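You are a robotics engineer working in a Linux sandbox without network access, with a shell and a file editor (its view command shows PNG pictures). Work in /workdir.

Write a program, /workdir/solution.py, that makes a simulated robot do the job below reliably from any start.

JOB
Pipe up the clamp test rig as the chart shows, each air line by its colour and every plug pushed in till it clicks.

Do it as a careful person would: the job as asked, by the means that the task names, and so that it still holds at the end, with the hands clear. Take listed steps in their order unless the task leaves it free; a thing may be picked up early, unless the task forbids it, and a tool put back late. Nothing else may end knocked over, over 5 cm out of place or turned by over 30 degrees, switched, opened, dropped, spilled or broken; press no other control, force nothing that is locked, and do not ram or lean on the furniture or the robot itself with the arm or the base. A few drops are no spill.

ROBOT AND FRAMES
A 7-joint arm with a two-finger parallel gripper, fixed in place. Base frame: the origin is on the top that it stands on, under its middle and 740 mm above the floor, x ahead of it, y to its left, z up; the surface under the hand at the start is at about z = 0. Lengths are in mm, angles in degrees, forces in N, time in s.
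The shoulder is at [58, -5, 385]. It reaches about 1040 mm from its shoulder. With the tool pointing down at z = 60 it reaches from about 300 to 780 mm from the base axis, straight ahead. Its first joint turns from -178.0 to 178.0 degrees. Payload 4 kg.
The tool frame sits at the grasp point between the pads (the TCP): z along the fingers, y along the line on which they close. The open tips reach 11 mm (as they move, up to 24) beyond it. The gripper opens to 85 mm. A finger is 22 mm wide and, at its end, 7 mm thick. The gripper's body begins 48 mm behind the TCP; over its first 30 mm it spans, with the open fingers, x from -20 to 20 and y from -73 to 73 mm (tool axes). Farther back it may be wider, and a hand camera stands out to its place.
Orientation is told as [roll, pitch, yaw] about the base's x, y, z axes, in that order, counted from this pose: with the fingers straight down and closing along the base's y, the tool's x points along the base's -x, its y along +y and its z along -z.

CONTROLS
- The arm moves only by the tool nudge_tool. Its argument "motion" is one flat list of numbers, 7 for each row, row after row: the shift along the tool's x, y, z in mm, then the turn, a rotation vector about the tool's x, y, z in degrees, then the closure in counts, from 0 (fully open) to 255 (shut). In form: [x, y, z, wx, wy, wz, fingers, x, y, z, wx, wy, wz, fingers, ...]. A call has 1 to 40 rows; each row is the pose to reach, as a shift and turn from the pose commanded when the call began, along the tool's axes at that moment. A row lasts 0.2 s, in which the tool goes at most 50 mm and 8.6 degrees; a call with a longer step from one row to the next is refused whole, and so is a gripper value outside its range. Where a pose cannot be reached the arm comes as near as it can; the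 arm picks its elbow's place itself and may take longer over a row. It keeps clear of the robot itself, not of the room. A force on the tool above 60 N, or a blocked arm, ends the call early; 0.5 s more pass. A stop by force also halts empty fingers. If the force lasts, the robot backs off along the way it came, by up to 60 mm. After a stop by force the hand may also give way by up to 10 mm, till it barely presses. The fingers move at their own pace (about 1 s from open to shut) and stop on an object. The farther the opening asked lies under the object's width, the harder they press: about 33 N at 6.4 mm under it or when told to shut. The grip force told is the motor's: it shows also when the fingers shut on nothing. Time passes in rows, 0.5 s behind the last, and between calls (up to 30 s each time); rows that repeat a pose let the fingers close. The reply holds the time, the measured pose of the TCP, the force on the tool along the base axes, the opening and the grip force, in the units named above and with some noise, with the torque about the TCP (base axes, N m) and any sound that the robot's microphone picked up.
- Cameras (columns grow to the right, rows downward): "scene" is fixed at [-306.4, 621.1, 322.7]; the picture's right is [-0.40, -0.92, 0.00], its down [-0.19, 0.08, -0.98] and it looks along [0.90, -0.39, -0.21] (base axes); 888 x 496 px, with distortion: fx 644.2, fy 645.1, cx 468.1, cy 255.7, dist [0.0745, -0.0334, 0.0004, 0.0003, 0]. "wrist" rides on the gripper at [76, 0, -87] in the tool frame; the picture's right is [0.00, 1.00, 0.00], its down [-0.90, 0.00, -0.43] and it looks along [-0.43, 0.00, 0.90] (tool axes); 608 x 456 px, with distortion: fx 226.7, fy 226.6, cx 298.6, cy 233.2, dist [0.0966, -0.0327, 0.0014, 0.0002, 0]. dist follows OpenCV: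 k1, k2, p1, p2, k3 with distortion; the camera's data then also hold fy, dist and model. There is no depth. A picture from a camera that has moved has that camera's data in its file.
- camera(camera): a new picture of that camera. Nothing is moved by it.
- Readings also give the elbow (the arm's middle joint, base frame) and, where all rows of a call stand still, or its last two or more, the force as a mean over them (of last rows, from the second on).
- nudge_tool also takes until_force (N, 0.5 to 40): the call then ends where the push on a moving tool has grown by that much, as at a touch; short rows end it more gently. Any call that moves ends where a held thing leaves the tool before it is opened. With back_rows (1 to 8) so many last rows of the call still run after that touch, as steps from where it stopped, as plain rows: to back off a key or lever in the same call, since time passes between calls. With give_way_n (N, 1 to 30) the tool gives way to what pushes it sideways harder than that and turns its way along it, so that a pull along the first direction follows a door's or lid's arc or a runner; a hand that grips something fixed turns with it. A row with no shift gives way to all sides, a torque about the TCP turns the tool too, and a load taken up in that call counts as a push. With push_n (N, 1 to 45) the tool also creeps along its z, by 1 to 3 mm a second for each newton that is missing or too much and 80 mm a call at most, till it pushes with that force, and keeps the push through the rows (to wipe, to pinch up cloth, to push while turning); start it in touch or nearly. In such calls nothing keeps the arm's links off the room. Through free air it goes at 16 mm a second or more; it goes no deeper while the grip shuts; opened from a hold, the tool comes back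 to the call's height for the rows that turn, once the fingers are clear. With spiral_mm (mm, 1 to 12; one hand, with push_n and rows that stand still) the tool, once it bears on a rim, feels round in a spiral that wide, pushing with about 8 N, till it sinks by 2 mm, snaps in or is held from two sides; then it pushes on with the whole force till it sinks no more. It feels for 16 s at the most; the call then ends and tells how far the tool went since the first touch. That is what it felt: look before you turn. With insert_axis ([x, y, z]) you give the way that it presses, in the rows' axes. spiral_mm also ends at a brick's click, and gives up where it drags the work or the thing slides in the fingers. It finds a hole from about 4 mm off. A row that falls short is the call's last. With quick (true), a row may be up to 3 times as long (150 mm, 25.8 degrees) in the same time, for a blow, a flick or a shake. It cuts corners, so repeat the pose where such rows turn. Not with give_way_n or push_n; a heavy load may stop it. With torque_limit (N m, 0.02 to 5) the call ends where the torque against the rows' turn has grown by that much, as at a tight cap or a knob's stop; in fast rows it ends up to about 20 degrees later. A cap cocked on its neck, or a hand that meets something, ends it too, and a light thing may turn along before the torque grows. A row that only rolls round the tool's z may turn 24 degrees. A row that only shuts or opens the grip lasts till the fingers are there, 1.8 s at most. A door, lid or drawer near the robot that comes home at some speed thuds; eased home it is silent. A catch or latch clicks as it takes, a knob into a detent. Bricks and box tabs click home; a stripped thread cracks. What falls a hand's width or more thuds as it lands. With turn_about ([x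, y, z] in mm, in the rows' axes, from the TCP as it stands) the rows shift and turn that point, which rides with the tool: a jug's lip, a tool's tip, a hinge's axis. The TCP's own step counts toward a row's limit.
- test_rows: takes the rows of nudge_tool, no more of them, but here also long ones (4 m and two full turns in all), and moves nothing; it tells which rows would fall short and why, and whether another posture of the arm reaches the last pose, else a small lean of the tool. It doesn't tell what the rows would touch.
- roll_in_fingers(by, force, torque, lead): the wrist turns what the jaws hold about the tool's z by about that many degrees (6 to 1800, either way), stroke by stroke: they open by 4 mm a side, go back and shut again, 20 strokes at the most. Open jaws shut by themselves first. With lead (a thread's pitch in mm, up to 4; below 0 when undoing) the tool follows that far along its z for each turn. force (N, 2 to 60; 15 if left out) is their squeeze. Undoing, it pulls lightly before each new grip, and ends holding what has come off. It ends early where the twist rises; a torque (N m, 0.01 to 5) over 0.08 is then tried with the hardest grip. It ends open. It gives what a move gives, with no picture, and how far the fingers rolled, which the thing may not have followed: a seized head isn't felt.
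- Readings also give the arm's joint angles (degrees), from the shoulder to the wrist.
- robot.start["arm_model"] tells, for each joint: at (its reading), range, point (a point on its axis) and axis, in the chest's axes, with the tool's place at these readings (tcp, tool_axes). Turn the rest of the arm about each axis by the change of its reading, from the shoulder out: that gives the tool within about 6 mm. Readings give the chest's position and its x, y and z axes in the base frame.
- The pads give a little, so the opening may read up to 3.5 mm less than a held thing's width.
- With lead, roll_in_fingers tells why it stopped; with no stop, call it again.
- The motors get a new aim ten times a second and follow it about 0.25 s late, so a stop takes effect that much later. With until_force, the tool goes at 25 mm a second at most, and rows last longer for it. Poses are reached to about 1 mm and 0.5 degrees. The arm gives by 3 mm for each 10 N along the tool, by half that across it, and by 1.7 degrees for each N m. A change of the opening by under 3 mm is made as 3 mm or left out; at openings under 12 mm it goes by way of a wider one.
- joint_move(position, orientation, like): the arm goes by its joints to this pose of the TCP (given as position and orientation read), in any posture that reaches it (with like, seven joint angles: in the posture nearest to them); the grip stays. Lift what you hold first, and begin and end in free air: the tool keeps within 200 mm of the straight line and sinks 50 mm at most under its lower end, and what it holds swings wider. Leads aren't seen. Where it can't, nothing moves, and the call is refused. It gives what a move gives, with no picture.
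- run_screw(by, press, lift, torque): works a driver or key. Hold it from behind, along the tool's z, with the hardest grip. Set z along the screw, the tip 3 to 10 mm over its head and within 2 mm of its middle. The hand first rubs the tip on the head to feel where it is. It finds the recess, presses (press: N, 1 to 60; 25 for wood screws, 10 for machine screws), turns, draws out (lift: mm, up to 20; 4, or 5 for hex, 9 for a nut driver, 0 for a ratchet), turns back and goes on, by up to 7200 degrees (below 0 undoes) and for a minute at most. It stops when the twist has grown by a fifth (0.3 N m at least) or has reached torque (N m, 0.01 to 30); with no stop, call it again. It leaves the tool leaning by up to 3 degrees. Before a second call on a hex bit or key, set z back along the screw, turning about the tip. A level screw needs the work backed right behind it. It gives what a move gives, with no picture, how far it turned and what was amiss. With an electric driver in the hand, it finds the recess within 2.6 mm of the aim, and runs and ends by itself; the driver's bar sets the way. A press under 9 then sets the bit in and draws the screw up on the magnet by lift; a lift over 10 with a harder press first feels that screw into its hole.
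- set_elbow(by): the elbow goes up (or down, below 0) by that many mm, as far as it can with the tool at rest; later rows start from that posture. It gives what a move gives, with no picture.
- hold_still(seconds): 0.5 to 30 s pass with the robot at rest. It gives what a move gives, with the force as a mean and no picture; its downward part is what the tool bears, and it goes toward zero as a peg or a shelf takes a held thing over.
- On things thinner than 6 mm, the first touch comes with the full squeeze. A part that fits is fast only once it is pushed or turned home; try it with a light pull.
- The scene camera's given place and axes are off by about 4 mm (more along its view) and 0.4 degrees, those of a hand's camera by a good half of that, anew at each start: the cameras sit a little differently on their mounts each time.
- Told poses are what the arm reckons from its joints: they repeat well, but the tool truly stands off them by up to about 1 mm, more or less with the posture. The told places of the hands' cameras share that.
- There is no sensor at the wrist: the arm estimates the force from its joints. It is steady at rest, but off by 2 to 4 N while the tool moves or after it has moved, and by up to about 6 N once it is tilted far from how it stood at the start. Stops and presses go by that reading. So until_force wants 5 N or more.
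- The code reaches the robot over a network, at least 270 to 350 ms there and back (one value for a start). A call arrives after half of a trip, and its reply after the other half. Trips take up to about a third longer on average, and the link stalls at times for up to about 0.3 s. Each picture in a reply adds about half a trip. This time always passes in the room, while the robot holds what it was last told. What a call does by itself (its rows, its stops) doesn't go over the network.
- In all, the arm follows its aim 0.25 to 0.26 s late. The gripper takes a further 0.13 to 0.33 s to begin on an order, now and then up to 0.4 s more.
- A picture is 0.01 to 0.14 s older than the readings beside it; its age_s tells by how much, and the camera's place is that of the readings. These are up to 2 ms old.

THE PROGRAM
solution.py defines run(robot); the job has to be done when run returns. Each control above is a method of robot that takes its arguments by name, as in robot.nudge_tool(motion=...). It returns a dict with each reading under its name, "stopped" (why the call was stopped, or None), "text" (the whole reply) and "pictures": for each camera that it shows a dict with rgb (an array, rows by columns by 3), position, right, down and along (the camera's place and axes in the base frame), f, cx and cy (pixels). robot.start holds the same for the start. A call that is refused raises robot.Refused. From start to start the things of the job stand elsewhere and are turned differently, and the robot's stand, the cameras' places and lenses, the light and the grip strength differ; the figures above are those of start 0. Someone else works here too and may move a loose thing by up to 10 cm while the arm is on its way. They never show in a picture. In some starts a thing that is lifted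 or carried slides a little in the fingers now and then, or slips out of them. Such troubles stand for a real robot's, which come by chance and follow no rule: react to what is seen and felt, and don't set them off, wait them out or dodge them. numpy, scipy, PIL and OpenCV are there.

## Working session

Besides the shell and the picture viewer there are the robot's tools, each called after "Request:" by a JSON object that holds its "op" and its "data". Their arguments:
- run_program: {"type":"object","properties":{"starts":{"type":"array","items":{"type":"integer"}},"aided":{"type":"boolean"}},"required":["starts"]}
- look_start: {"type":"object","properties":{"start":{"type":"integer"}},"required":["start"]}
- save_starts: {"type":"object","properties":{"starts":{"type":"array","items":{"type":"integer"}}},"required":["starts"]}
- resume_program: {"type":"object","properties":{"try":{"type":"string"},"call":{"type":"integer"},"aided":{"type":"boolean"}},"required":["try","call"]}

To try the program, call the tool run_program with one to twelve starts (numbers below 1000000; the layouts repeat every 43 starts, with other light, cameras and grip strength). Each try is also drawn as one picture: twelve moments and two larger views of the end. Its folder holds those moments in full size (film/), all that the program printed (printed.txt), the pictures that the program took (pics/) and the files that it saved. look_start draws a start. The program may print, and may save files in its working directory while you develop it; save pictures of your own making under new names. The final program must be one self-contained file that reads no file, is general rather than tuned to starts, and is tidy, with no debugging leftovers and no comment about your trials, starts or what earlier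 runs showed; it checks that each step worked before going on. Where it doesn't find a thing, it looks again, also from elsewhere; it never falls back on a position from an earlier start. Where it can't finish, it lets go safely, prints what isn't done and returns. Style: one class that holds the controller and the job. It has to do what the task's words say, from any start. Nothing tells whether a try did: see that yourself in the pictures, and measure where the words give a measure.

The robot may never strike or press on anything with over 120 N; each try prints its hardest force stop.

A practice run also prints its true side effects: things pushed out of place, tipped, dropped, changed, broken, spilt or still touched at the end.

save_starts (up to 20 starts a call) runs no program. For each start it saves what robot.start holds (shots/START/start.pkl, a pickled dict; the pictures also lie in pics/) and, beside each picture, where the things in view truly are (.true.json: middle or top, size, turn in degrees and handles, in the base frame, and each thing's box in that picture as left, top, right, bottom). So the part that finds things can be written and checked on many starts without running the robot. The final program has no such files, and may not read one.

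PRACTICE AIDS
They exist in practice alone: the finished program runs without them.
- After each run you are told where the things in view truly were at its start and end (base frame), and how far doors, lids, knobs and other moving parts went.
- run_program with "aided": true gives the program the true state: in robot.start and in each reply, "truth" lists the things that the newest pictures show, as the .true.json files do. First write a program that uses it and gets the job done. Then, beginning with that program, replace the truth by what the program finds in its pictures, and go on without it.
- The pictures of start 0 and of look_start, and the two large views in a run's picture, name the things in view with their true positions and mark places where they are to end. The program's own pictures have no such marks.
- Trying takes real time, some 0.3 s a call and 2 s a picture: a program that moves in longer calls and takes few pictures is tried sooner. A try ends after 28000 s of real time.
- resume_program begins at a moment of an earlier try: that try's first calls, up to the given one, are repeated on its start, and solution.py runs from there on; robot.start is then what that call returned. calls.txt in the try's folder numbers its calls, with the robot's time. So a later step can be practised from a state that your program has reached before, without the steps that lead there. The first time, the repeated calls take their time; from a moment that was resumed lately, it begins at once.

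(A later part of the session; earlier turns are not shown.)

```bash
cd /workdir && cat dev.py; cat ih.py; cat tc.py; ls runs; nproc
```

```text
import traceback
LOG = open('log.txt', 'w')
def F(x, d=0): return '(' + ' '.join('%.*f' % (d, v) for v in np.ravel(x)) + ')'
class Dev(Piper):
    sheets = []; truth = None; mast = 999; tag = ''; worst = 0
    def log(self, *a): LOG.write('%4.0f ' % self.reading['time'] + ' '.join(str(x) for x in a) + '\n'); LOG.flush()
    def picture(self, camera='wrist'):
        r = self.robot.camera(camera=camera); self.truth = r.get('truth'); return r['pictures'][camera]
    def look(self):
        self.view = super().look(); self.count = getattr(self, 'count', 0) + 1
        return self.view
    def true_plugs(self, colour):
        out = []
        for x in self.truth or []:
            if x['name'] == colour + ' air plug':
                out.append((self.axes @ (np.array(x['centre']) - self.origin), heading_of(self.axes @ unit(x['yaw'] + 90.0)), x['tilt'], x))
        return out
    def go(self, *poses, **kw):
        st = super().go(*poses, **kw); r = self.reading
        place, turn = self.measured(); w = place - 310 * turn[:, 2]; e = np.array(r['elbow'])
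        pts = np.vstack([np.linspace(SHOULDER, e, 20), np.linspace(e, w, 20), np.linspace(w, place, 10)])
        m = np.linalg.norm(pts[:, :2] - [-55, 170], axis=1).min(); self.mast = min(self.mast, m)
        f = np.linalg.norm(r['ft_force'])
        if m < 95: self.log('   MAST', round(m), F(self.pose), F(r['joint angles']))
        if self.tag == 'push' or st or r.get('heard') or f > 9:
            self.log('   go', F(poses[-1], 1), {k: v for k, v in kw.items() if k in ('until_force', 'push_n')} or '', '->', F(self.pose, 1), 'F', F(self.axes @ r['ft_force']), 'w', r['gripper_width'], r.get('heard') or '', (st or '')[:70])
        return st
    def move(self, *poses, **kw):
        try: super().move(*poses, **kw)
        except RuntimeError as e:
            self.log('   MOVE FAILED', F(poses[-1]), '->', F(self.pose), F(self.reading['joint angles']), str(e)[:60]); raise
    def find_piping(self):
        super().find_piping()
        self.log('RIG', dict(fix=self.fix.tolist(), O=self.origin.tolist(), A=self.axes.tolist(), bench=self.bench.tolist()))
        self.log('PIPING', self.piping, 'shoulder', F(self.shoulder))
    def survey(self):
        lines = super().survey()
        self.log('SURVEY#%d' % len(self.sheets), ' | '.join(c[0] + '%d ' % l.covered + ' '.join(F([*p.middle[:2], p.heading % 360]) if p else 'x' + F(e[:2]) for p, e in zip(l.plugs, l.path[[0, -1]])) for c, l in lines.items()))
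        sc = 2.0; u, n = np.meshgrid(np.arange(-200., 760, sc), np.arange(-60., 310, sc))
        im = sample(self.view, self.view.rgb, np.dstack([u, n, 0 * u + 5])); im = np.clip(im * (150 / np.median(im[..., 1])), 0, 255).astype(np.uint8)
        P = lambda p: (int(round((p[0] + 200) / sc)), int(round((p[1] + 60) / sc)))
        for c, l in lines.items():
            for p, e in zip(l.plugs, l.path[[0, -1]]):
                if p: cv2.circle(im, P(p.middle), 1, (0, 0, 0), -1)
                else: cv2.circle(im, P(e), 5, (255, 0, 255), 1)
        cv2.putText(im, '%d t%d' % (len(self.sheets), self.reading['time']), (3, 178), 0, 0.5, (255, 255, 0), 1)
        self.sheets.append(im); ims = self.sheets + [im * 0] * (-len(self.sheets) % 4)
        cv2.imwrite('sheet.png', np.vstack([np.hstack(ims[i:i + 4]) for i in range(0, len(ims), 4)])[..., ::-1])
        return lines
    def take(self, lines, colour, end):
        g = super().take(lines, colour, end)
        self.log(' take', colour, F(g.pose), 'behind %.0f open %d flip %d' % (g.behind, g.opening, g.flipped), 'square' if g.square else 'ROUGH', 'held', F(g.held, 1), 'w', self.reading['gripper_width'], 'J', F(self.reading['joint angles']))
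        return g
    def lay(self, grip, spot, heading):
        self.log(' lay', F(spot[:2]), heading); super().lay(grip, spot, heading)
    def in_hand(self, colour, held):
        r = super().in_hand(colour, held); pose = self.pose; ahead, down = tool_axes(pose); t = ''
        near = sorted(self.true_plugs(colour), key=lambda x: np.linalg.norm(x[0] - pose[:3]))
        if near:
            d = near[0][0] - pose[:3]; t = 'true %s tilt %s dh %.0f' % (F([d @ ahead - 8, d @ down, d @ np.cross(ahead, down)], 1), near[0][2], (near[0][1] - pose[3] + 90) % 180 - 90)
        self.log('  in_hand', F(r[0], 1), '%.2f' % r[1], t, 'w', self.reading['gripper_width']); return r
    def push_home(self, seat):
        self.tag = 'push'
        try: r = super().push_home(seat)
        finally: self.tag = ''
        self.log(' PUSH', r); return r
    def step(self, colour, lines):
        try: super().step(colour, lines)
        except RuntimeError as e: self.log(' TROUBLE', e); raise

def run(robot):
    p = Dev(robot)
    try: p.work()
    except Exception:
        p.log('CRASH', traceback.format_exc()); print('CRASH')
    p.log('END', p.clicked, 'mast %.0f' % p.mast, p.reading.get('stops so far'))
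    p.picture()
    for c in HUES: p.log('TRUE', c, [(F(x[0], 1), round(float(x[1])), x[2]) for x in p.true_plugs(c)])
import sys,glob,json,re,numpy as np,cv2
from tc import *
def runinfo(d):
    L=open(d+'/log.txt').read(); r=eval(re.search(r'RIG (.*)',L).group(1)); return L,[np.array(r[k]) for k in ('fix','O','A','bench')]
if __name__=='__main__':
  for d in sys.argv[1:]:
    L,(fix,O,A,bench)=runinfo(d)
    recs=[]; 
    for l in L.splitlines():
        if ' take ' in l: col=l.split()[2]; h=float(re.search(r'held \(\S+ (\S+)\)',l).group(1))
        if 'in_hand' in l: recs.append((col,h,re.search(r'true (.*) dh',l).group(1)))
    fs=[f for f in sorted(glob.glob(d+'/pics/*wrist.json'))[6:] if 120<json.load(open(f))['position'][2]<175]
    for k,(f,(col,h,tr)) in enumerate(zip(fs,recs)):
        v=wview(f[:-5]+'.png',fix,O,A,bench); v0=wview(f[:-5]+'.png',fix*0,O,A,bench)
        M=np.array([[0,1,0],[-0.9026,0,-0.4305],[-0.4305,0,0.9026]]); T=M.T@v0.axes
        tcp=v0.place-np.array([76,0,-87])@T; ahead,down=-T[0],T[2]
        t,y=np.meshgrid(np.arange(-35.,50,0.25),np.arange(-6.,6.1,1))
        P=tcp+h*down+t[...,None]*ahead+y[...,None]*np.cross(ahead,down)
        sl=sample(v,v.masks[col],P).mean(0); tail=t[0,np.argmax(sl>0.8)]; front=t[0,len(sl)-1-np.argmax((sl>0.5)[::-1]&(t[0,::-1]<28))]
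        g=(chroma(sample(v,v.rgb,P[5:8]).mean(0))[:,1]-bench[0])
        gs=cv2.blur(g[None],(5,1))[0]
        tip=t[0,len(gs)-1-np.argmax(gs[::-1]<-0.09)]
        print(d[-7:],col[0],'tail %.1f front %.1f'%(tail,front),'tip %.1f'%tip if k%2==0 else '',tr, np.round(gs[[228,244,260,276,292,308,324]],2) if k%2==0 else '',end='\n' if k%2 else ' || ')
import glob,re,numpy as np,cv2
from PIL import Image
from vis import loadpic
from core import *
def wview(f,fix,O,A,bench=None):
    v=view_of(loadpic(f),fix); v.place=A@(v.place-O); v.axes=v.axes@A.T
    if bench is None:
        u,n=np.meshgrid(np.arange(0.,420,4),np.arange(20.,200,4))
        bench=np.median(chroma(sample(v,v.rgb,np.dstack([u,n,0*u])))[...,1:].reshape(-1,2),0)
    v.bench=bench; v.masks=colour_masks(v.rgb,bench); return v
if __name__=='__main__':
    ims=[]
    for d in sorted(glob.glob('runs/009_*'),key=lambda s:int(s.split('start')[1])):
        k=int(d.split('start')[1]); txt=open(d+'/printed.txt').read()
        fix,O,A=[np.array(eval(re.search(w+r' (.*)',txt).group(1))) for w in ('FIX','ORIGIN','AXES')]
        fs=sorted(glob.glob(d+'/pics/*wrist.png'))
        v=wview(fs[-2],fix,O,A,wview(fs[-1],fix,O,A).bench)
        u, up = np.meshgrid(np.arange(-120.0, 540, 2), np.arange(-70.0, 300, 2))
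        im=sample(v,v.rgb,np.dstack([u, -215 - 0.5 * up, 0.87 * up]))[::-1].copy()
        cv2.putText(im,str(k),(4,20),0,0.7,(255,255,0),2); ims.append(im); print(k,read_chart(v))
    Image.fromarray(np.vstack([np.hstack(ims[i:i+4]) for i in range(0,12,4)])).save('view/z.png')
002_start1
004_start0
005_start0
006_start0
007_start0
008_start0
009_start0
009_start1
009_start13
009_start14
009_start17
009_start2
009_start24
009_start29
009_start3
009_start5
009_start7
009_start9
010_start0
010_start13
010_start2
010_start7
2
```

View /workdir/runs/010_start13/sheet.png

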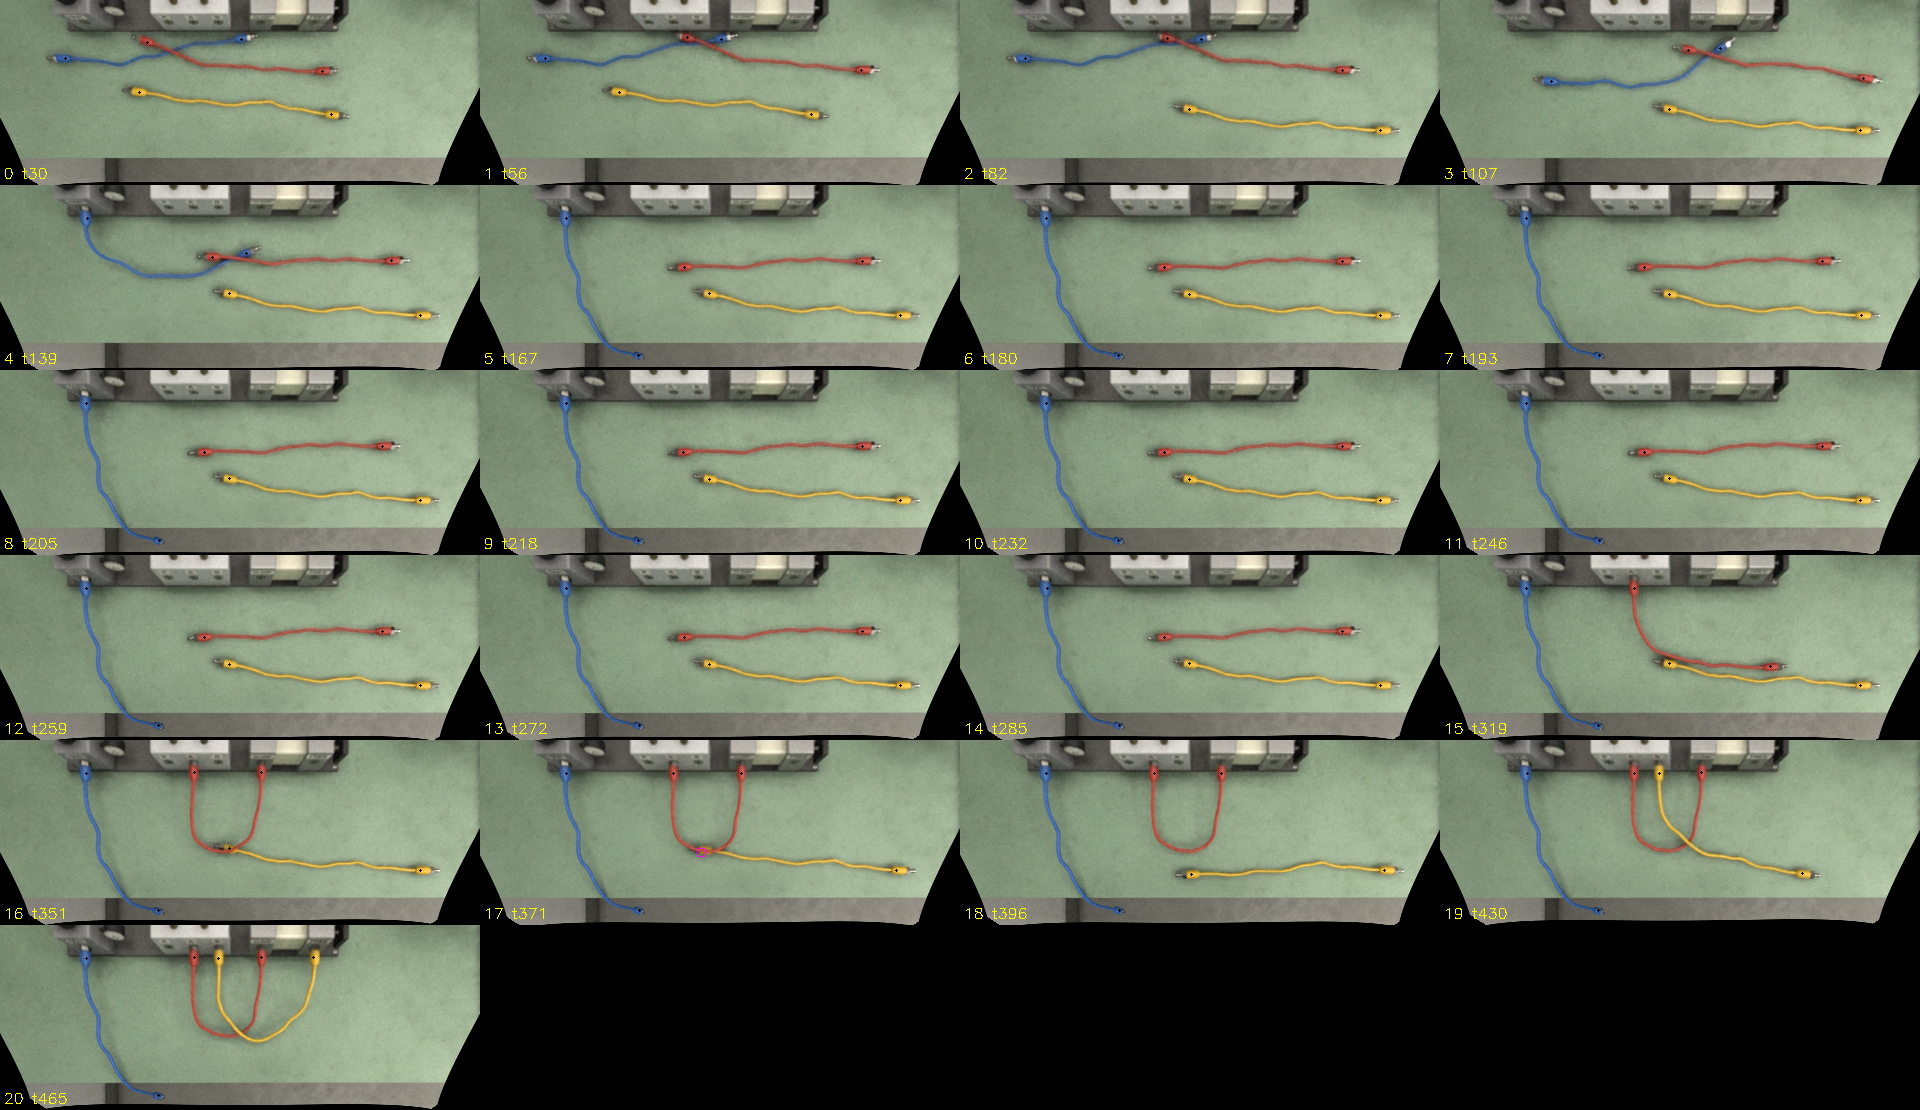

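```bash
cd /workdir && cut -c1-260 runs/010_start13/log.txt | grep -v '   go' | head -70; ls runs/010_start13; cat lay.py | head -40
```

```text
  27 RIG {'fix': [0.6873885775003897, 0.09209601176834825, 1.1581229546837557, 0.201956079653154, -0.3091288939966701, -0.06172213853193668], 'O': [625.0666630553775, -272.2228548463961, 0.0], 'A': [[-0.7090896209138037, 0.7051183656041857, 0.0], [0.7051183656
  27 PIPING {'blue': [0, 1], 'red': [2, 4], 'yellow': [3, 5]} shoulder (593 -205 385)
  30 SURVEY#0 b2 (-71 57 182) (281 17 348) | r0 (94 23 200) (444 82 359) | y0 (79 123 187) (462 169 7)
  44  take red (445 82 25 359 0 0) behind 0 open 28 flip 0 square held (0.0 16.5) w 17.6 J (23 42 7 131 -30 9 -32)
  44  lay (565 80) 360.0
  56 SURVEY#1 b4 (-70 57 182) (281 17 348) | r0 (215 15 197) (563 79 1) | y0 (78 123 187) (462 168 7)
  70  take yellow (463 169 25 367 0 0) behind 0 open 28 flip 0 square held (0.0 16.4) w 17.6 J (41 46 21 118 -40 24 -40)
  70  lay (642 200) 360.0
  83 SURVEY#2 b4 (-70 57 182) (282 18 349) | r0 (214 15 196) (563 80 1) | y0 (257 157 191) (641 199 1)
  95  take blue (114 51 25 348 0 0) behind 160 open 15 flip 0 ROUGH held (0.0 21.1) w 5.6 J (1 58 32 87 -38 47 13)
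  95  lay (369 110) 360.0
 107 SURVEY#3 b3 (23 102 186) (359 36 330) | r0 (295 39 191) (647 96 9) | y0 (257 157 191) (641 199 2)
 119  take blue (22 102 25 187 0 0) behind 0 open 28 flip 0 square held (0.0 17.0) w 17.6 J (-16 66 3 57 -3 57 147)
 119   in_hand (-3.1 12.2 1.7) 0.93 true (1.8 16.4 1.1) tilt 92 dh -4 w 17.6
 124   in_hand (-3.8 10.9 -9.4) 0.91 true (2.7 16.3 -0.7) tilt 92 dh -5 w 17.6
 132  PUSH True
 140 SURVEY#4 b4 (-27 6 269) (291 76 349) | r0 (224 83 184) (581 91 358) | y0 (257 157 191) (641 199 2)
 153  take blue (219 110 25 334 0 0) behind 88 open 15 flip 0 ROUGH held (0.0 21.1) w 5.2 J (11 52 26 99 -35 37 16)
 153  lay (225 199) 380.0
 167 SURVEY#5 b0 (-27 6 272) (117 280 14) | r0 (207 104 175) (564 92 358) | y0 (257 157 191) (640 199 2)
 173  TROUBLE the blue line has moved
 180 SURVEY#6 b0 (-27 6 271) (117 280 14) | r0 (207 104 175) (565 92 359) | y0 (257 157 190) (641 199 1)
 186  TROUBLE the blue line has moved
 193 SURVEY#7 b0 (-27 6 271) (117 280 14) | r0 (207 104 175) (565 91 359) | y0 (258 157 191) (641 199 1)
 198  TROUBLE the blue line has moved
 206 SURVEY#8 b0 (-27 6 271) (117 280 14) | r0 (207 104 175) (564 92 359) | y0 (257 157 191) (640 199 1)
 211  TROUBLE the blue line has moved
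 219 SURVEY#9 b0 (-27 6 272) (117 280 15) | r0 (207 104 175) (564 92 359) | y0 (257 157 190) (641 199 2)
 224  TROUBLE the blue line has moved
 233 SURVEY#10 b0 (-27 6 271) (117 280 14) | r0 (207 104 175) (564 92 359) | y0 (257 157 191) (640 199 1)
 238  TROUBLE the blue line has moved
 247 SURVEY#11 b0 (-27 6 271) (117 280 14) | r0 (207 104 175) (564 92 359) | y0 (258 157 191) (641 199 2)
 252  TROUBLE the blue line has moved
 259 SURVEY#12 b0 (-28 6 271) (117 280 14) | r0 (207 104 176) (564 92 359) | y0 (257 157 191) (640 200 2)
 264  TROUBLE the blue line has moved
 273 SURVEY#13 b0 (-28 6 271) (117 280 13) | r0 (207 104 175) (565 92 359) | y0 (257 157 191) (641 199 2)
 278  TROUBLE the blue line has moved
 285 SURVEY#14 b0 (-27 6 272) (117 280 14) | r0 (207 104 175) (565 92 358) | y0 (258 157 191) (641 199 2)
 300  take red (207 105 25 175 0 0) behind 0 open 28 flip 0 square held (0.0 16.3) w 17.6 J (-5 50 2 97 -2 33 148)
 300   in_hand (-5.4 10.1 -0.6) 0.94 true (1.0 16.3 0.1) tilt 90 dh 0 w 17.6
 304   in_hand (-3.3 12.2 2.2) 0.91 true (1.3 17.3 -1.2) tilt 90 dh 0 w 17.6
 313  PUSH True
 319 SURVEY#15 b0 (-27 5 271) (116 280 15) | r0 (188 5 271) (460 163 357) | y0 (257 157 192) (640 199 1)
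 333  take red (462 163 25 357 0 0) behind 0 open 22 flip 0 square held (0.0 16.5) w 17.6 J (50 50 37 117 -56 34 -16)
 333   in_hand (-5.6 8.8 2.4) 0.84 true (0.5 16.9 -0.3) tilt 91 dh -1 w 17.6
 337   in_hand (-4.1 10.2 -0.9) 0.93 true (1.7 16.4 -0.6) tilt 91 dh -0 w 17.6
 345  PUSH True
 352 SURVEY#16 b0 (-27 6 272) (117 281 15) | r0 (187 5 272) (321 5 271) | y1 (257 156 196) (640 199 2)
 363  TROUBLE the fingers came down on something
 371 SURVEY#17 b0 (-28 6 271) (118 280 13) | r0 (187 6 271) (321 5 271) | y5 x(241 165) (633 199 4)
 385  take yellow (306 170 25 196 0 0) behind 68 open 15 flip 0 ROUGH held (0.0 21.1) w 5.2 J (10 49 4 102 -6 29 116)
 385  lay (254 200) 185.0
 396 SURVEY#18 b0 (-27 6 271) (118 279 13) | r0 (187 5 271) (321 6 271) | y0 (263 207 177) (648 199 3)
 410  take yellow (262 209 25 177 0 0) behind 0 open 28 flip 0 square held (0.0 16.2) w 17.6 J (8 53 1 89 -1 37 133)
 410   in_hand (-3.3 12.0 1.8) 0.95 true (2.7 16.9 0.4) tilt 90 dh -1 w 17.6
 416   in_hand (-1.6 12.0 5.1) 0.93 true (1.4 16.1 -0.9) tilt 90 dh 1 w 17.6
 424  PUSH True
 431 SURVEY#19 b0 (-27 5 272) (117 280 14) | r2 (188 5 272) (322 5 271) | y0 (237 6 270) (524 207 7)
 446  take yellow (525 207 25 367 0 0) behind 0 open 28 flip 0 square held (0.0 17.3) w 17.6 J (62 52 40 113 -55 38 -38)
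 446   in_hand (-2.5 14.6 13.2) 0.85 true (-1.0 17.5 0.5) tilt 91 dh -0 w 17.6
 450   in_hand (-3.8 12.5 1.0) 0.92 true (-0.1 17.8 -0.5) tilt 91 dh -1 w 17.6
 458  PUSH True
 465 SURVEY#20 b0 (-27 5 272) (117 280 15) | r2 (187 5 271) (322 4 271) | y0 (237 5 270) (427 4 271)
 465 END {'blue': 1, 'red': 2, 'yellow': 2} mast 161 None
 465 TRUE blue [('(-0.5 10.7 45.0)', 89, 91), ('(75.7 310.0 -96.0)', 112, 26)]
 465 TRUE red [('(194.6 11.3 45.0)', -90, 90), ('(316.3 11.6 45.0)', 88, 91)]
 465 TRUE yellow [('(239.9 11.4 45.0)', -91, 91), ('(412.4 11.9 45.0)', 88, 91)]
calls.txt
film
film.png
log.txt
pics
printed.txt
sheet.png
solution.py
import pickle, json, numpy as np, cv2
from PIL import Image
rigs=pickle.load(open('rigs.pkl','rb'))
COL={'blue':(40,90,255),'red':(230,30,30),'yellow':(210,180,0)}
ims=[]
for k in range(30):
    x,y,th=rigs[k]; O=np.array([x,y]); S=np.array([np.cos(th),np.sin(th)]); N=np.array([S[1],-S[0]])
    things=[]
    for c in ('scene','wrist'):
        for t in json.load(open(f'shots/{k}/pics/000_{c}.true.json'))['things']:
            if not any(t['name']==u['name'] and t['centre']==u['centre'] for u in things): things.append(t)
    im=np.full((250,420,3),255,np.uint8); sc=0.36
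    def P(p): d=np.array(p[:2])-O; return (int((d@S+400)*sc),int((d@N+400)*sc))
    def Q(s,n): return (int((s+400)*sc),int((n+400)*sc))
    cv2.rectangle(im,Q(-64,-90),Q(474,0),(120,120,120),-1); cv2.line(im,Q(-400,260),Q(800,260),(0,0,0))
    for s in [0,150.3,195.3,240.3,317.5,413.5]: cv2.line(im,Q(s,0),Q(s,15),(0,0,0),2)
    for r in (245,720): cv2.circle(im,P([59,-5]),int(r*sc),(0,200,0),1)
    cv2.polylines(im,[np.array([P(p) for p in [(-90,-135),(125,-135),(125,215),(-90,215)]])],True,(0,0,0))
    for t in things:
        c=t['name'].split()[0]
        if t['name'].endswith('plug'):
            a=np.radians(t['yaw']+90); d=np.array([np.cos(a),np.sin(a)])*24; ce=np.array(t['centre'][:2])
            cv2.line(im,P(ce-d),P(ce+d),COL[c],4)
        if t['name'].endswith('line'):
            cs=t['corners']; cv2.line(im,P(cs[0]),P(cs[1]),COL[c],1)
    cv2.putText(im,str(k),(4,20),0,0.6,(0,0,0),2); cv2.rectangle(im,(0,0),(419,249),(0,0,0))
    ims.append(im)
Image.fromarray(np.vstack([np.hstack(ims[i:i+5]) for i in range(0,30,5)])).save('view/z.png')
```

View /workdir/start0/pics/000_scene.png

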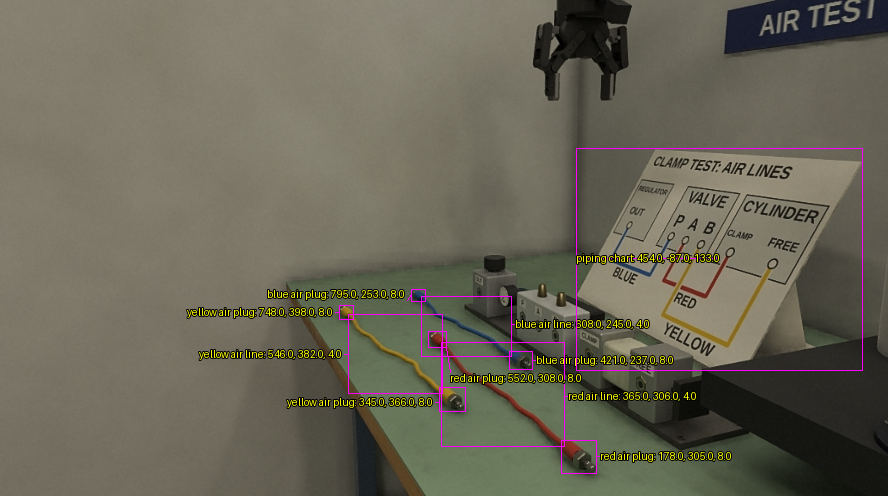

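```bash
cd /workdir && python lay.py && for k in 0 2 7; do echo == $k; cut -c1-200 runs/010_start$k/log.txt | grep -v '   go' | grep -v in_hand| grep -v RIG; done
```

```text
== 0
  26 PIPING {'blue': [0, 1], 'red': [2, 4], 'yellow': [3, 5]} shoulder (575 -201 385)
  29 SURVEY#0 b0 (-149 54 178) (206 39 357) | r0 (93 109 180) (450 106 359) | y0 (-102 199 176) (284 168 356)
  44    MOVE FAILED (206 70 86 358 0 -17) -> (206 70 86 358 0 -17) (47 53 4 92 13 47 -52) stopped in row 4: the held thing left the tool; the commande
  44  TROUBLE stopped in row 4: the held thing left the tool; the commanded pose is now the measured one
  53 SURVEY#1 b0 (-146 54 182) (210 60 0) | r0 (93 109 180) (450 106 360) | y0 (-102 198 176) (284 168 356)
  68  take blue (209 64 28 361 0 -10) behind 0 open 28 flip 0 ROUGH held (0.0 20.2) w 17.3 J (45 50 6 98 4 39 -45)
  68  lay (371 150) 360.0
  81 SURVEY#2 b0 (26 63 196) (371 151 8) | r7 (93 109 181) (450 106 360) | y0 (-102 198 176) (284 168 356)
  95  take yellow (283 169 25 356 0 0) behind 0 open 28 flip 0 square held (0.0 16.4) w 17.6 J (52 49 2 102 -2 29 -46)
  95  lay (642 200) 360.0
 109 SURVEY#3 b0 (26 62 197) (371 151 8) | r7 (93 109 180) (451 105 360) | y0 (255 194 181) (641 198 1)
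 123  take red (450 107 25 360 0 0) behind 0 open 28 flip 0 square held (0.0 16.3) w 17.6 J (68 42 2 129 -6 9 -62)
 123  lay (567 95) 360.0
 135 SURVEY#4 b0 (84 59 191) (424 166 23) | r13 (211 105 176) (567 94 2) | y0 (255 193 181) (642 198 2)
 149  take blue (87 60 26 190 12 0) behind 0 open 28 flip 0 ROUGH held (0.0 18.9) w 17.6 J (27 52 -9 94 32 29 110)
 149  lay (76 100) 185.0
 160 SURVEY#5 b0 (76 100 187) (426 166 15) | r0 (211 105 177) (568 94 2) | y0 (255 193 182) (642 198 2)
 172  take blue (74 100 25 187 0 0) behind 0 open 28 flip 0 square held (0.0 17.3) w 17.6 J (20 60 -21 75 24 49 126)
 186  PUSH True
 194 SURVEY#6 b0 (-26 6 268) (274 178 4) | r0 (211 105 177) (568 94 2) | y0 (254 194 179) (641 198 1)
 204  TROUBLE the fingers came down on something
 213 SURVEY#7 b0 (-26 6 267) (274 178 5) | r0 (211 105 177) (567 94 2) | y0 (254 194 179) (641 199 2)
 228  take blue (216 171 25 376 0 0) behind 64 open 15 flip 0 ROUGH held (0.0 21.1) w 4.9 J (54 52 13 93 -18 37 -48)
 228  lay (261 149) 356.0
 239 SURVEY#8 b0 (-26 6 268) (259 151 350) | r0 (211 105 177) (568 94 2) | y0 (252 196 178) (639 198 1)
 254  take blue (258 152 25 350 0 0) behind 0 open 28 flip 0 square held (0.0 16.4) w 17.3 J (51 49 5 102 -8 30 -31)
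 267  PUSH True
 274 SURVEY#9 b0 (-26 5 269) (138 5 270) | r0 (211 105 177) (568 94 2) | y0 (251 196 178) (638 198 1)
 288  take red (209 105 25 176 0 0) behind 0 open 28 flip 0 square held (0.0 16.5) w 17.6 J (18 57 -36 98 48 43 103)
 313  PUSH True
 320 SURVEY#10 b0 (-26 5 268) (138 6 271) | r0 (188 11 270) (464 149 351) | y0 (251 196 178) (638 199 1)
 333  take red (464 150 25 351 0 0) behind 0 open 28 flip 0 square held (0.0 16.3) w 17.6 J (70 44 -3 121 8 17 -71)
 346  PUSH True
 353 SURVEY#11 b0 (-26 6 269) (138 6 271) | r0 (188 11 271) (322 4 271) | y0 (252 196 178) (639 199 2)
 365  take yellow (251 197 25 178 0 0) behind 0 open 28 flip 0 square held (0.0 16.7) w 17.6 J (22 66 -52 92 61 55 86)
 378  PUSH True
 385 SURVEY#12 b0 (-25 6 268) (139 6 271) | r2 (188 12 271) (322 5 270) | y0 (238 6 270) (522 210 6)
 398  take yellow (522 210 25 366 0 0) behind 0 open 28 flip 0 square held (0.0 16.2) w 17.3 J (74 46 -12 113 22 23 -110)
 411  PUSH True
 418 SURVEY#13 b0 (-26 5 269) (139 6 271) | r3 (188 11 271) (322 5 270) | y0 (237 5 270) (427 6 272)
 418 END {'blue': 2, 'red': 2, 'yellow': 2} mast 107 None
 418 TRUE blue [('(1.0 10.9 45.0)', -91, 91), ('(151.0 10.4 45.0)', 90, 91)]
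 418 TRUE red [('(196.0 15.3 44.0)', -93, 92), ('(318.0 9.9 45.0)', 91, 89)]
 418 TRUE yellow [('(241.0 10.1 45.0)', -89, 89), ('(414.0 9.6 45.0)', 88, 91)]
== 2
  32 PIPING {'blue': [4, 5], 'red': [1, 3], 'yellow': [0, 2]} shoulder (536 -156 385)
  36 SURVEY#0 b0 (111 96 188) (466 131 4) | r0 (-130 48 193) (217 133 13) | y0 (32 198 183) (417 221 3)
  50  take blue (466 132 25 364 0 0) behind 0 open 28 flip 0 square held (0.0 17.4) w 17.6 J (-34 41 -3 135 25 4 56)
  50  lay (635 95) 360.0
  63 SURVEY#1 b0 (278 103 178) (635 97 359) | r0 (-130 48 193) (218 132 13) | y0 (32 197 183) (418 221 3)
  78  take red (218 133 25 373 0 0) behind 0 open 28 flip 0 square held (0.0 17.0) w 17.6 J (-18 52 -31 109 48 33 13)
  78  lay (469 175) 360.0
  91 SURVEY#2 b0 (278 104 177) (634 97 360) | r0 (116 126 192) (468 177 2) | y0 (32 198 182) (417 221 3)
 105  take yellow (418 222 25 363 0 0) behind 0 open 28 flip 0 square held (0.0 16.6) w 16.8 J (-49 50 -31 116 52 29 28)
 105  lay (401 135) 360.0
 118 SURVEY#3 b0 (278 104 177) (635 97 360) | r10 (117 126 192) (469 177 2) | y0 (22 201 164) (402 136 358)
 132  take yellow (21 202 25 344 0 0) behind 0 open 28 flip 180 ROUGH held (0.0 16.6) w 17.6 J (-5 69 -38 63 41 61 -4)
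 132  lay (20 100) 185.0
 144 SURVEY#4 b0 (278 104 177) (635 97 359) | r0 (116 125 192) (469 177 3) | y0 (21 99 185) (407 135 4)
 157  take yellow (20 100 25 184 0 0) behind 0 open 28 flip 0 square held (0.0 17.4) w 17.6 J (16 58 -4 78 5 45 -153)
 172  PUSH True
 180 SURVEY#5 b0 (278 104 178) (635 97 359) | r12 (117 124 200) (469 177 2) | y0 (-27 5 267) (323 134 358)
 194  take yellow (323 135 25 358 0 0) behind 0 open 28 flip 0 square held (0.0 16.8) w 16.8 J (-29 47 -28 123 57 24 -2)
 208  PUSH True
 214 SURVEY#6 b0 (278 104 177) (635 97 360) | r4 (115 126 194) (469 177 2) | y0 (-27 5 268) (163 6 270)
 227  take red (115 125 25 194 0 0) behind 0 open 28 flip 0 square held (0.0 17.0) w 17.6 J (14 51 4 94 -6 34 -127)
 239  PUSH True
 246 SURVEY#7 b0 (278 104 178) (634 97 360) | r2 (78 4 268) (362 191 6) | y0 (-27 6 267) (163 6 270)
 259  take red (363 192 25 366 0 0) behind 0 open 28 flip 0 square held (0.0 17.0) w 17.2 J (-33 46 -20 118 41 23 31)
 272  PUSH True
 279 SURVEY#8 b0 (278 104 177) (635 97 359) | r3 (78 4 268) (212 5 268) | y0 (-27 5 268) (163 5 271)
 293  take blue (278 103 25 177 0 0) behind 0 open 28 flip 0 square held (0.0 16.5) w 17.6 J (10 44 16 122 -36 20 -102)
 306  PUSH True
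 313 SURVEY#9 b0 (261 5 268) (535 156 353) | r3 (78 4 268) (212 5 269) | y0 (-27 5 268) (163 5 271)
 326  take blue (536 157 25 353 0 0) behind 0 open 28 flip 0 square held (0.0 16.3) w 17.6 J (-47 42 -2 131 11 8 73)
 340  PUSH True
 347 SURVEY#10 b0 (262 5 269) (427 5 270) | r2 (78 4 267) (212 5 268) | y0 (-27 5 268) (163 5 270)
 347 END {'blue': 2, 'red': 2, 'yellow': 2} mast 198 None
 347 TRUE blue [('(413.5 11.3 45.0)', -90, 90), ('(263.6 11.4 45.0)', 92, 91)]
 347 TRUE red [('(218.4 11.4 45.0)', -89, 91), ('(96.8 11.5 45.0)', 89, 90)]
 347 TRUE yellow [('(173.1 11.4 45.0)', -91, 89), ('(0.6 11.5 45.0)', 90, 90)]
== 7
  28 PIPING {'blue': [0, 1], 'red': [2, 4], 'yellow': [3, 5]} shoulder (543 -157 385)
  31 SURVEY#0 b0 (-30 67 177) (324 46 357) | r9 (92 112 173) (444 56 351) | y0 (-139 70 186) (243 120 14)
  48  take blue (324 53 29 357 0 -17) behind 0 open 22 flip 0 ROUGH held (0.0 21.8) w 16.0 J (13 45 4 119 15 31 -67)
  48  lay (370 110) 360.0
  60 SURVEY#1 b0 (16 64 189) (370 113 3) | r16 (92 112 173) (445 57 347) | y11 (-139 70 186) (243 121 14)
  74  take yellow (243 121 25 374 0 0) behind 0 open 22 flip 0 ROUGH held (0.0 16.6) w 17.6 J (-5 45 -4 114 7 21 -63)
  74  lay (641 200) 360.0
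  90 SURVEY#2 b0 (23 54 184) (376 102 15) | r8 (103 117 180) (451 55 346) | y0 (274 88 199) (641 201 7)
 104  take red (453 59 28 346 0 -10) behind 0 open 28 flip 0 ROUGH held (0.0 20.2) w 17.2 J (31 41 2 137 20 11 -80)
 104  lay (566 115) 360.0
 117 SURVEY#3 b0 (97 46 189) (445 124 20) | r12 (210 108 182) (566 115 2) | y0 (343 103 197) (689 220 21)
 132  take blue (96 50 28 188 0 10) behind 0 open 28 flip 0 ROUGH held (0.0 20.2) w 16.8 J (-29 58 -28 87 40 54 110)
 132  lay (94 100) 185.0
 144 SURVEY#4 b0 (92 98 175) (446 117 17) | r14 (210 108 181) (566 115 3) | y0 (342 103 196) (693 222 20)
 159  take blue (91 99 25 174 0 0) behind 0 open 28 flip 0 square held (0.0 17.4) w 17.6 J (-35 58 -34 91 42 44 124)
 172  PUSH True
 179 SURVEY#5 b0 (-26 6 268) (300 131 8) | r9 (136 163 169) (482 90 356) | y0 (242 137 180) (623 197 11)
 189  TROUBLE the fingers came down on something
 198 SURVEY#6 b0 (-26 6 270) (280 128 2) | r10 (136 164 170) (482 90 356) | y0 (241 140 179) (623 197 10)
 209  TROUBLE the fingers came down on something
 217 SURVEY#7 b0 (-26 6 270) (279 123 358) | r12 (136 164 167) (483 90 355) | y0 (240 138 176) (621 196 12)
 231  take blue (191 126 25 360 0 0) behind 100 open 15 flip 0 ROUGH held (0.0 21.1) w 5.2 J (-5 47 2 106 -2 26 -37)
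 231  lay (241 212) 380.0
 243 SURVEY#8 b0 (-27 7 270) (238 212 5) | r4 (135 164 166) (483 89 355) | y0 (240 136 182) (620 195 11)
 257  take blue (238 213 25 365 0 0) behind 0 open 28 flip 0 square held (0.0 16.5) w 17.2 J (7 49 4 100 -6 31 -49)
 270  PUSH True
 277 SURVEY#9 b0 (-26 6 271) (138 5 269) | r4 (136 164 166) (483 89 355) | y0 (240 135 184) (620 196 12)
 292  take red (480 91 26 355 12 0) behind 0 open 28 flip 0 ROUGH held (0.0 18.9) w 17.6 J (6 44 -16 137 9 6 -68)
 292  lay (566 115) 360.0
 304 SURVEY#10 b0 (-26 6 271) (138 6 268) | r5 (211 132 175) (566 115 2) | y0 (308 119 194) (683 209 13)
 318  take red (239 130 25 179 0 0) behind 34 open 15 flip 0 ROUGH held (0.0 21.1) w 4.8 J (-14 47 -17 112 30 25 110)
 318  lay (217 100) 185.0
 329 SURVEY#11 b0 (-26 6 271) (138 6 268) | r5 (223 99 184) (579 116 2) | y0 (328 87 194) (692 214 21)
 343  take red (222 99 25 183 0 0) behind 0 open 28 flip 0 square held (0.0 16.6) w 17.6 J (-18 47 -16 113 29 24 112)
 356  PUSH True
 362 SURVEY#12 b0 (-27 6 271) (138 5 268) | r10 (188 5 270) (475 144 357) | y0 (321 91 210) (685 212 12)
 376  take red (475 145 25 357 0 0) behind 0 open 22 flip 0 ROUGH held (0.0 16.6) w 17.2 J (36 40 5 132 -21 8 -53)
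 376  lay (422 200) 380.0
 389 SURVEY#13 b0 (-26 6 271) (138 6 269) | r9 (188 6 270) (424 201 16) | y6 (262 158 199) (641 213 9)
 403  take red (424 202 25 377 0 0) behind 0 open 22 flip 0 ROUGH held (0.0 16.6) w 17.6 J (35 43 12 121 -26 19 -63)
 403  lay (461 140) 352.0
 415 SURVEY#14 b0 (-26 6 271) (138 6 268) | r7 (188 6 269) (461 139 350) | y0 (277 125 198) (654 207 6)
 428  take red (461 140 25 350 0 0) behind 0 open 28 flip 0 square held (0.0 16.5) w 17.6 J (30 41 2 134 -15 5 -48)
 440  PUSH True
 447 SURVEY#15 b0 (-27 6 271) (138 5 268) | r3 (188 6 271) (322 4 270) | y0 (224 132 191) (603 204 5)
 459  take yellow (604 205 25 364 0 0) behind 0 open 28 flip 0 square held (0.0 16.6) w 17.6 J (57 43 4 123 -10 15 -94)
 459  lay (641 120) 360.0
 471 SURVEY#16 b0 (-27 6 271) (138 5 268) | r5 (188 6 270) (322 4 270) | y0 (254 145 177) (639 119 358)
 484  take yellow (316 145 25 185 0 0) behind 70 open 15 flip 0 ROUGH held (0.0 21.1) w 4.4 J (-17 50 -35 120 61 30 65)
 484  lay (271 200) 185.0
 496 SURVEY#17 b0 (-26 6 272) (138 6 268) | r0 (188 6 271) (322 5 270) | y0 (276 204 179) (650 122 337)
 510  take yellow (276 205 25 179 0 0) behind 0 open 28 flip 0 square held (0.0 16.4) w 17.6 J (-17 56 -40 105 55 41 80)
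 522  PUSH True
 529 SURVEY#18 b0 (-26 5 271) (138 5 268) | r3 (188 5 270) (322 4 270) | y0 (237 5 272) (530 166 354)
 542  take yellow (531 167 25 354 0 0) behind 0 open 28 flip 0 square held (0.0 16.3) w 17.2 J (40 42 -4 129 14 10 -95)
 556  PUSH True
 562 SURVEY#19 b0 (-26 6 272) (138 5 268) | r2 (188 6 270) (322 4 270) | y0 (237 6 272) (427 4 269)
 562 END {'blue': 2, 'red': 2, 'yellow': 2} mast 172 None
 562 TRUE blue [('(0.9 10.4 45.0)', 90, 90), ('(150.8 10.6 45.0)', 90, 89)]
 562 TRUE red [('(196.1 10.6 45.0)', -91, 91), ('(317.7 10.7 45.0)', 89, 90)]
 562 TRUE yellow [('(240.6 11.4 45.0)', 92, 91), ('(413.8 10.8 45.0)', 90, 89)]
```

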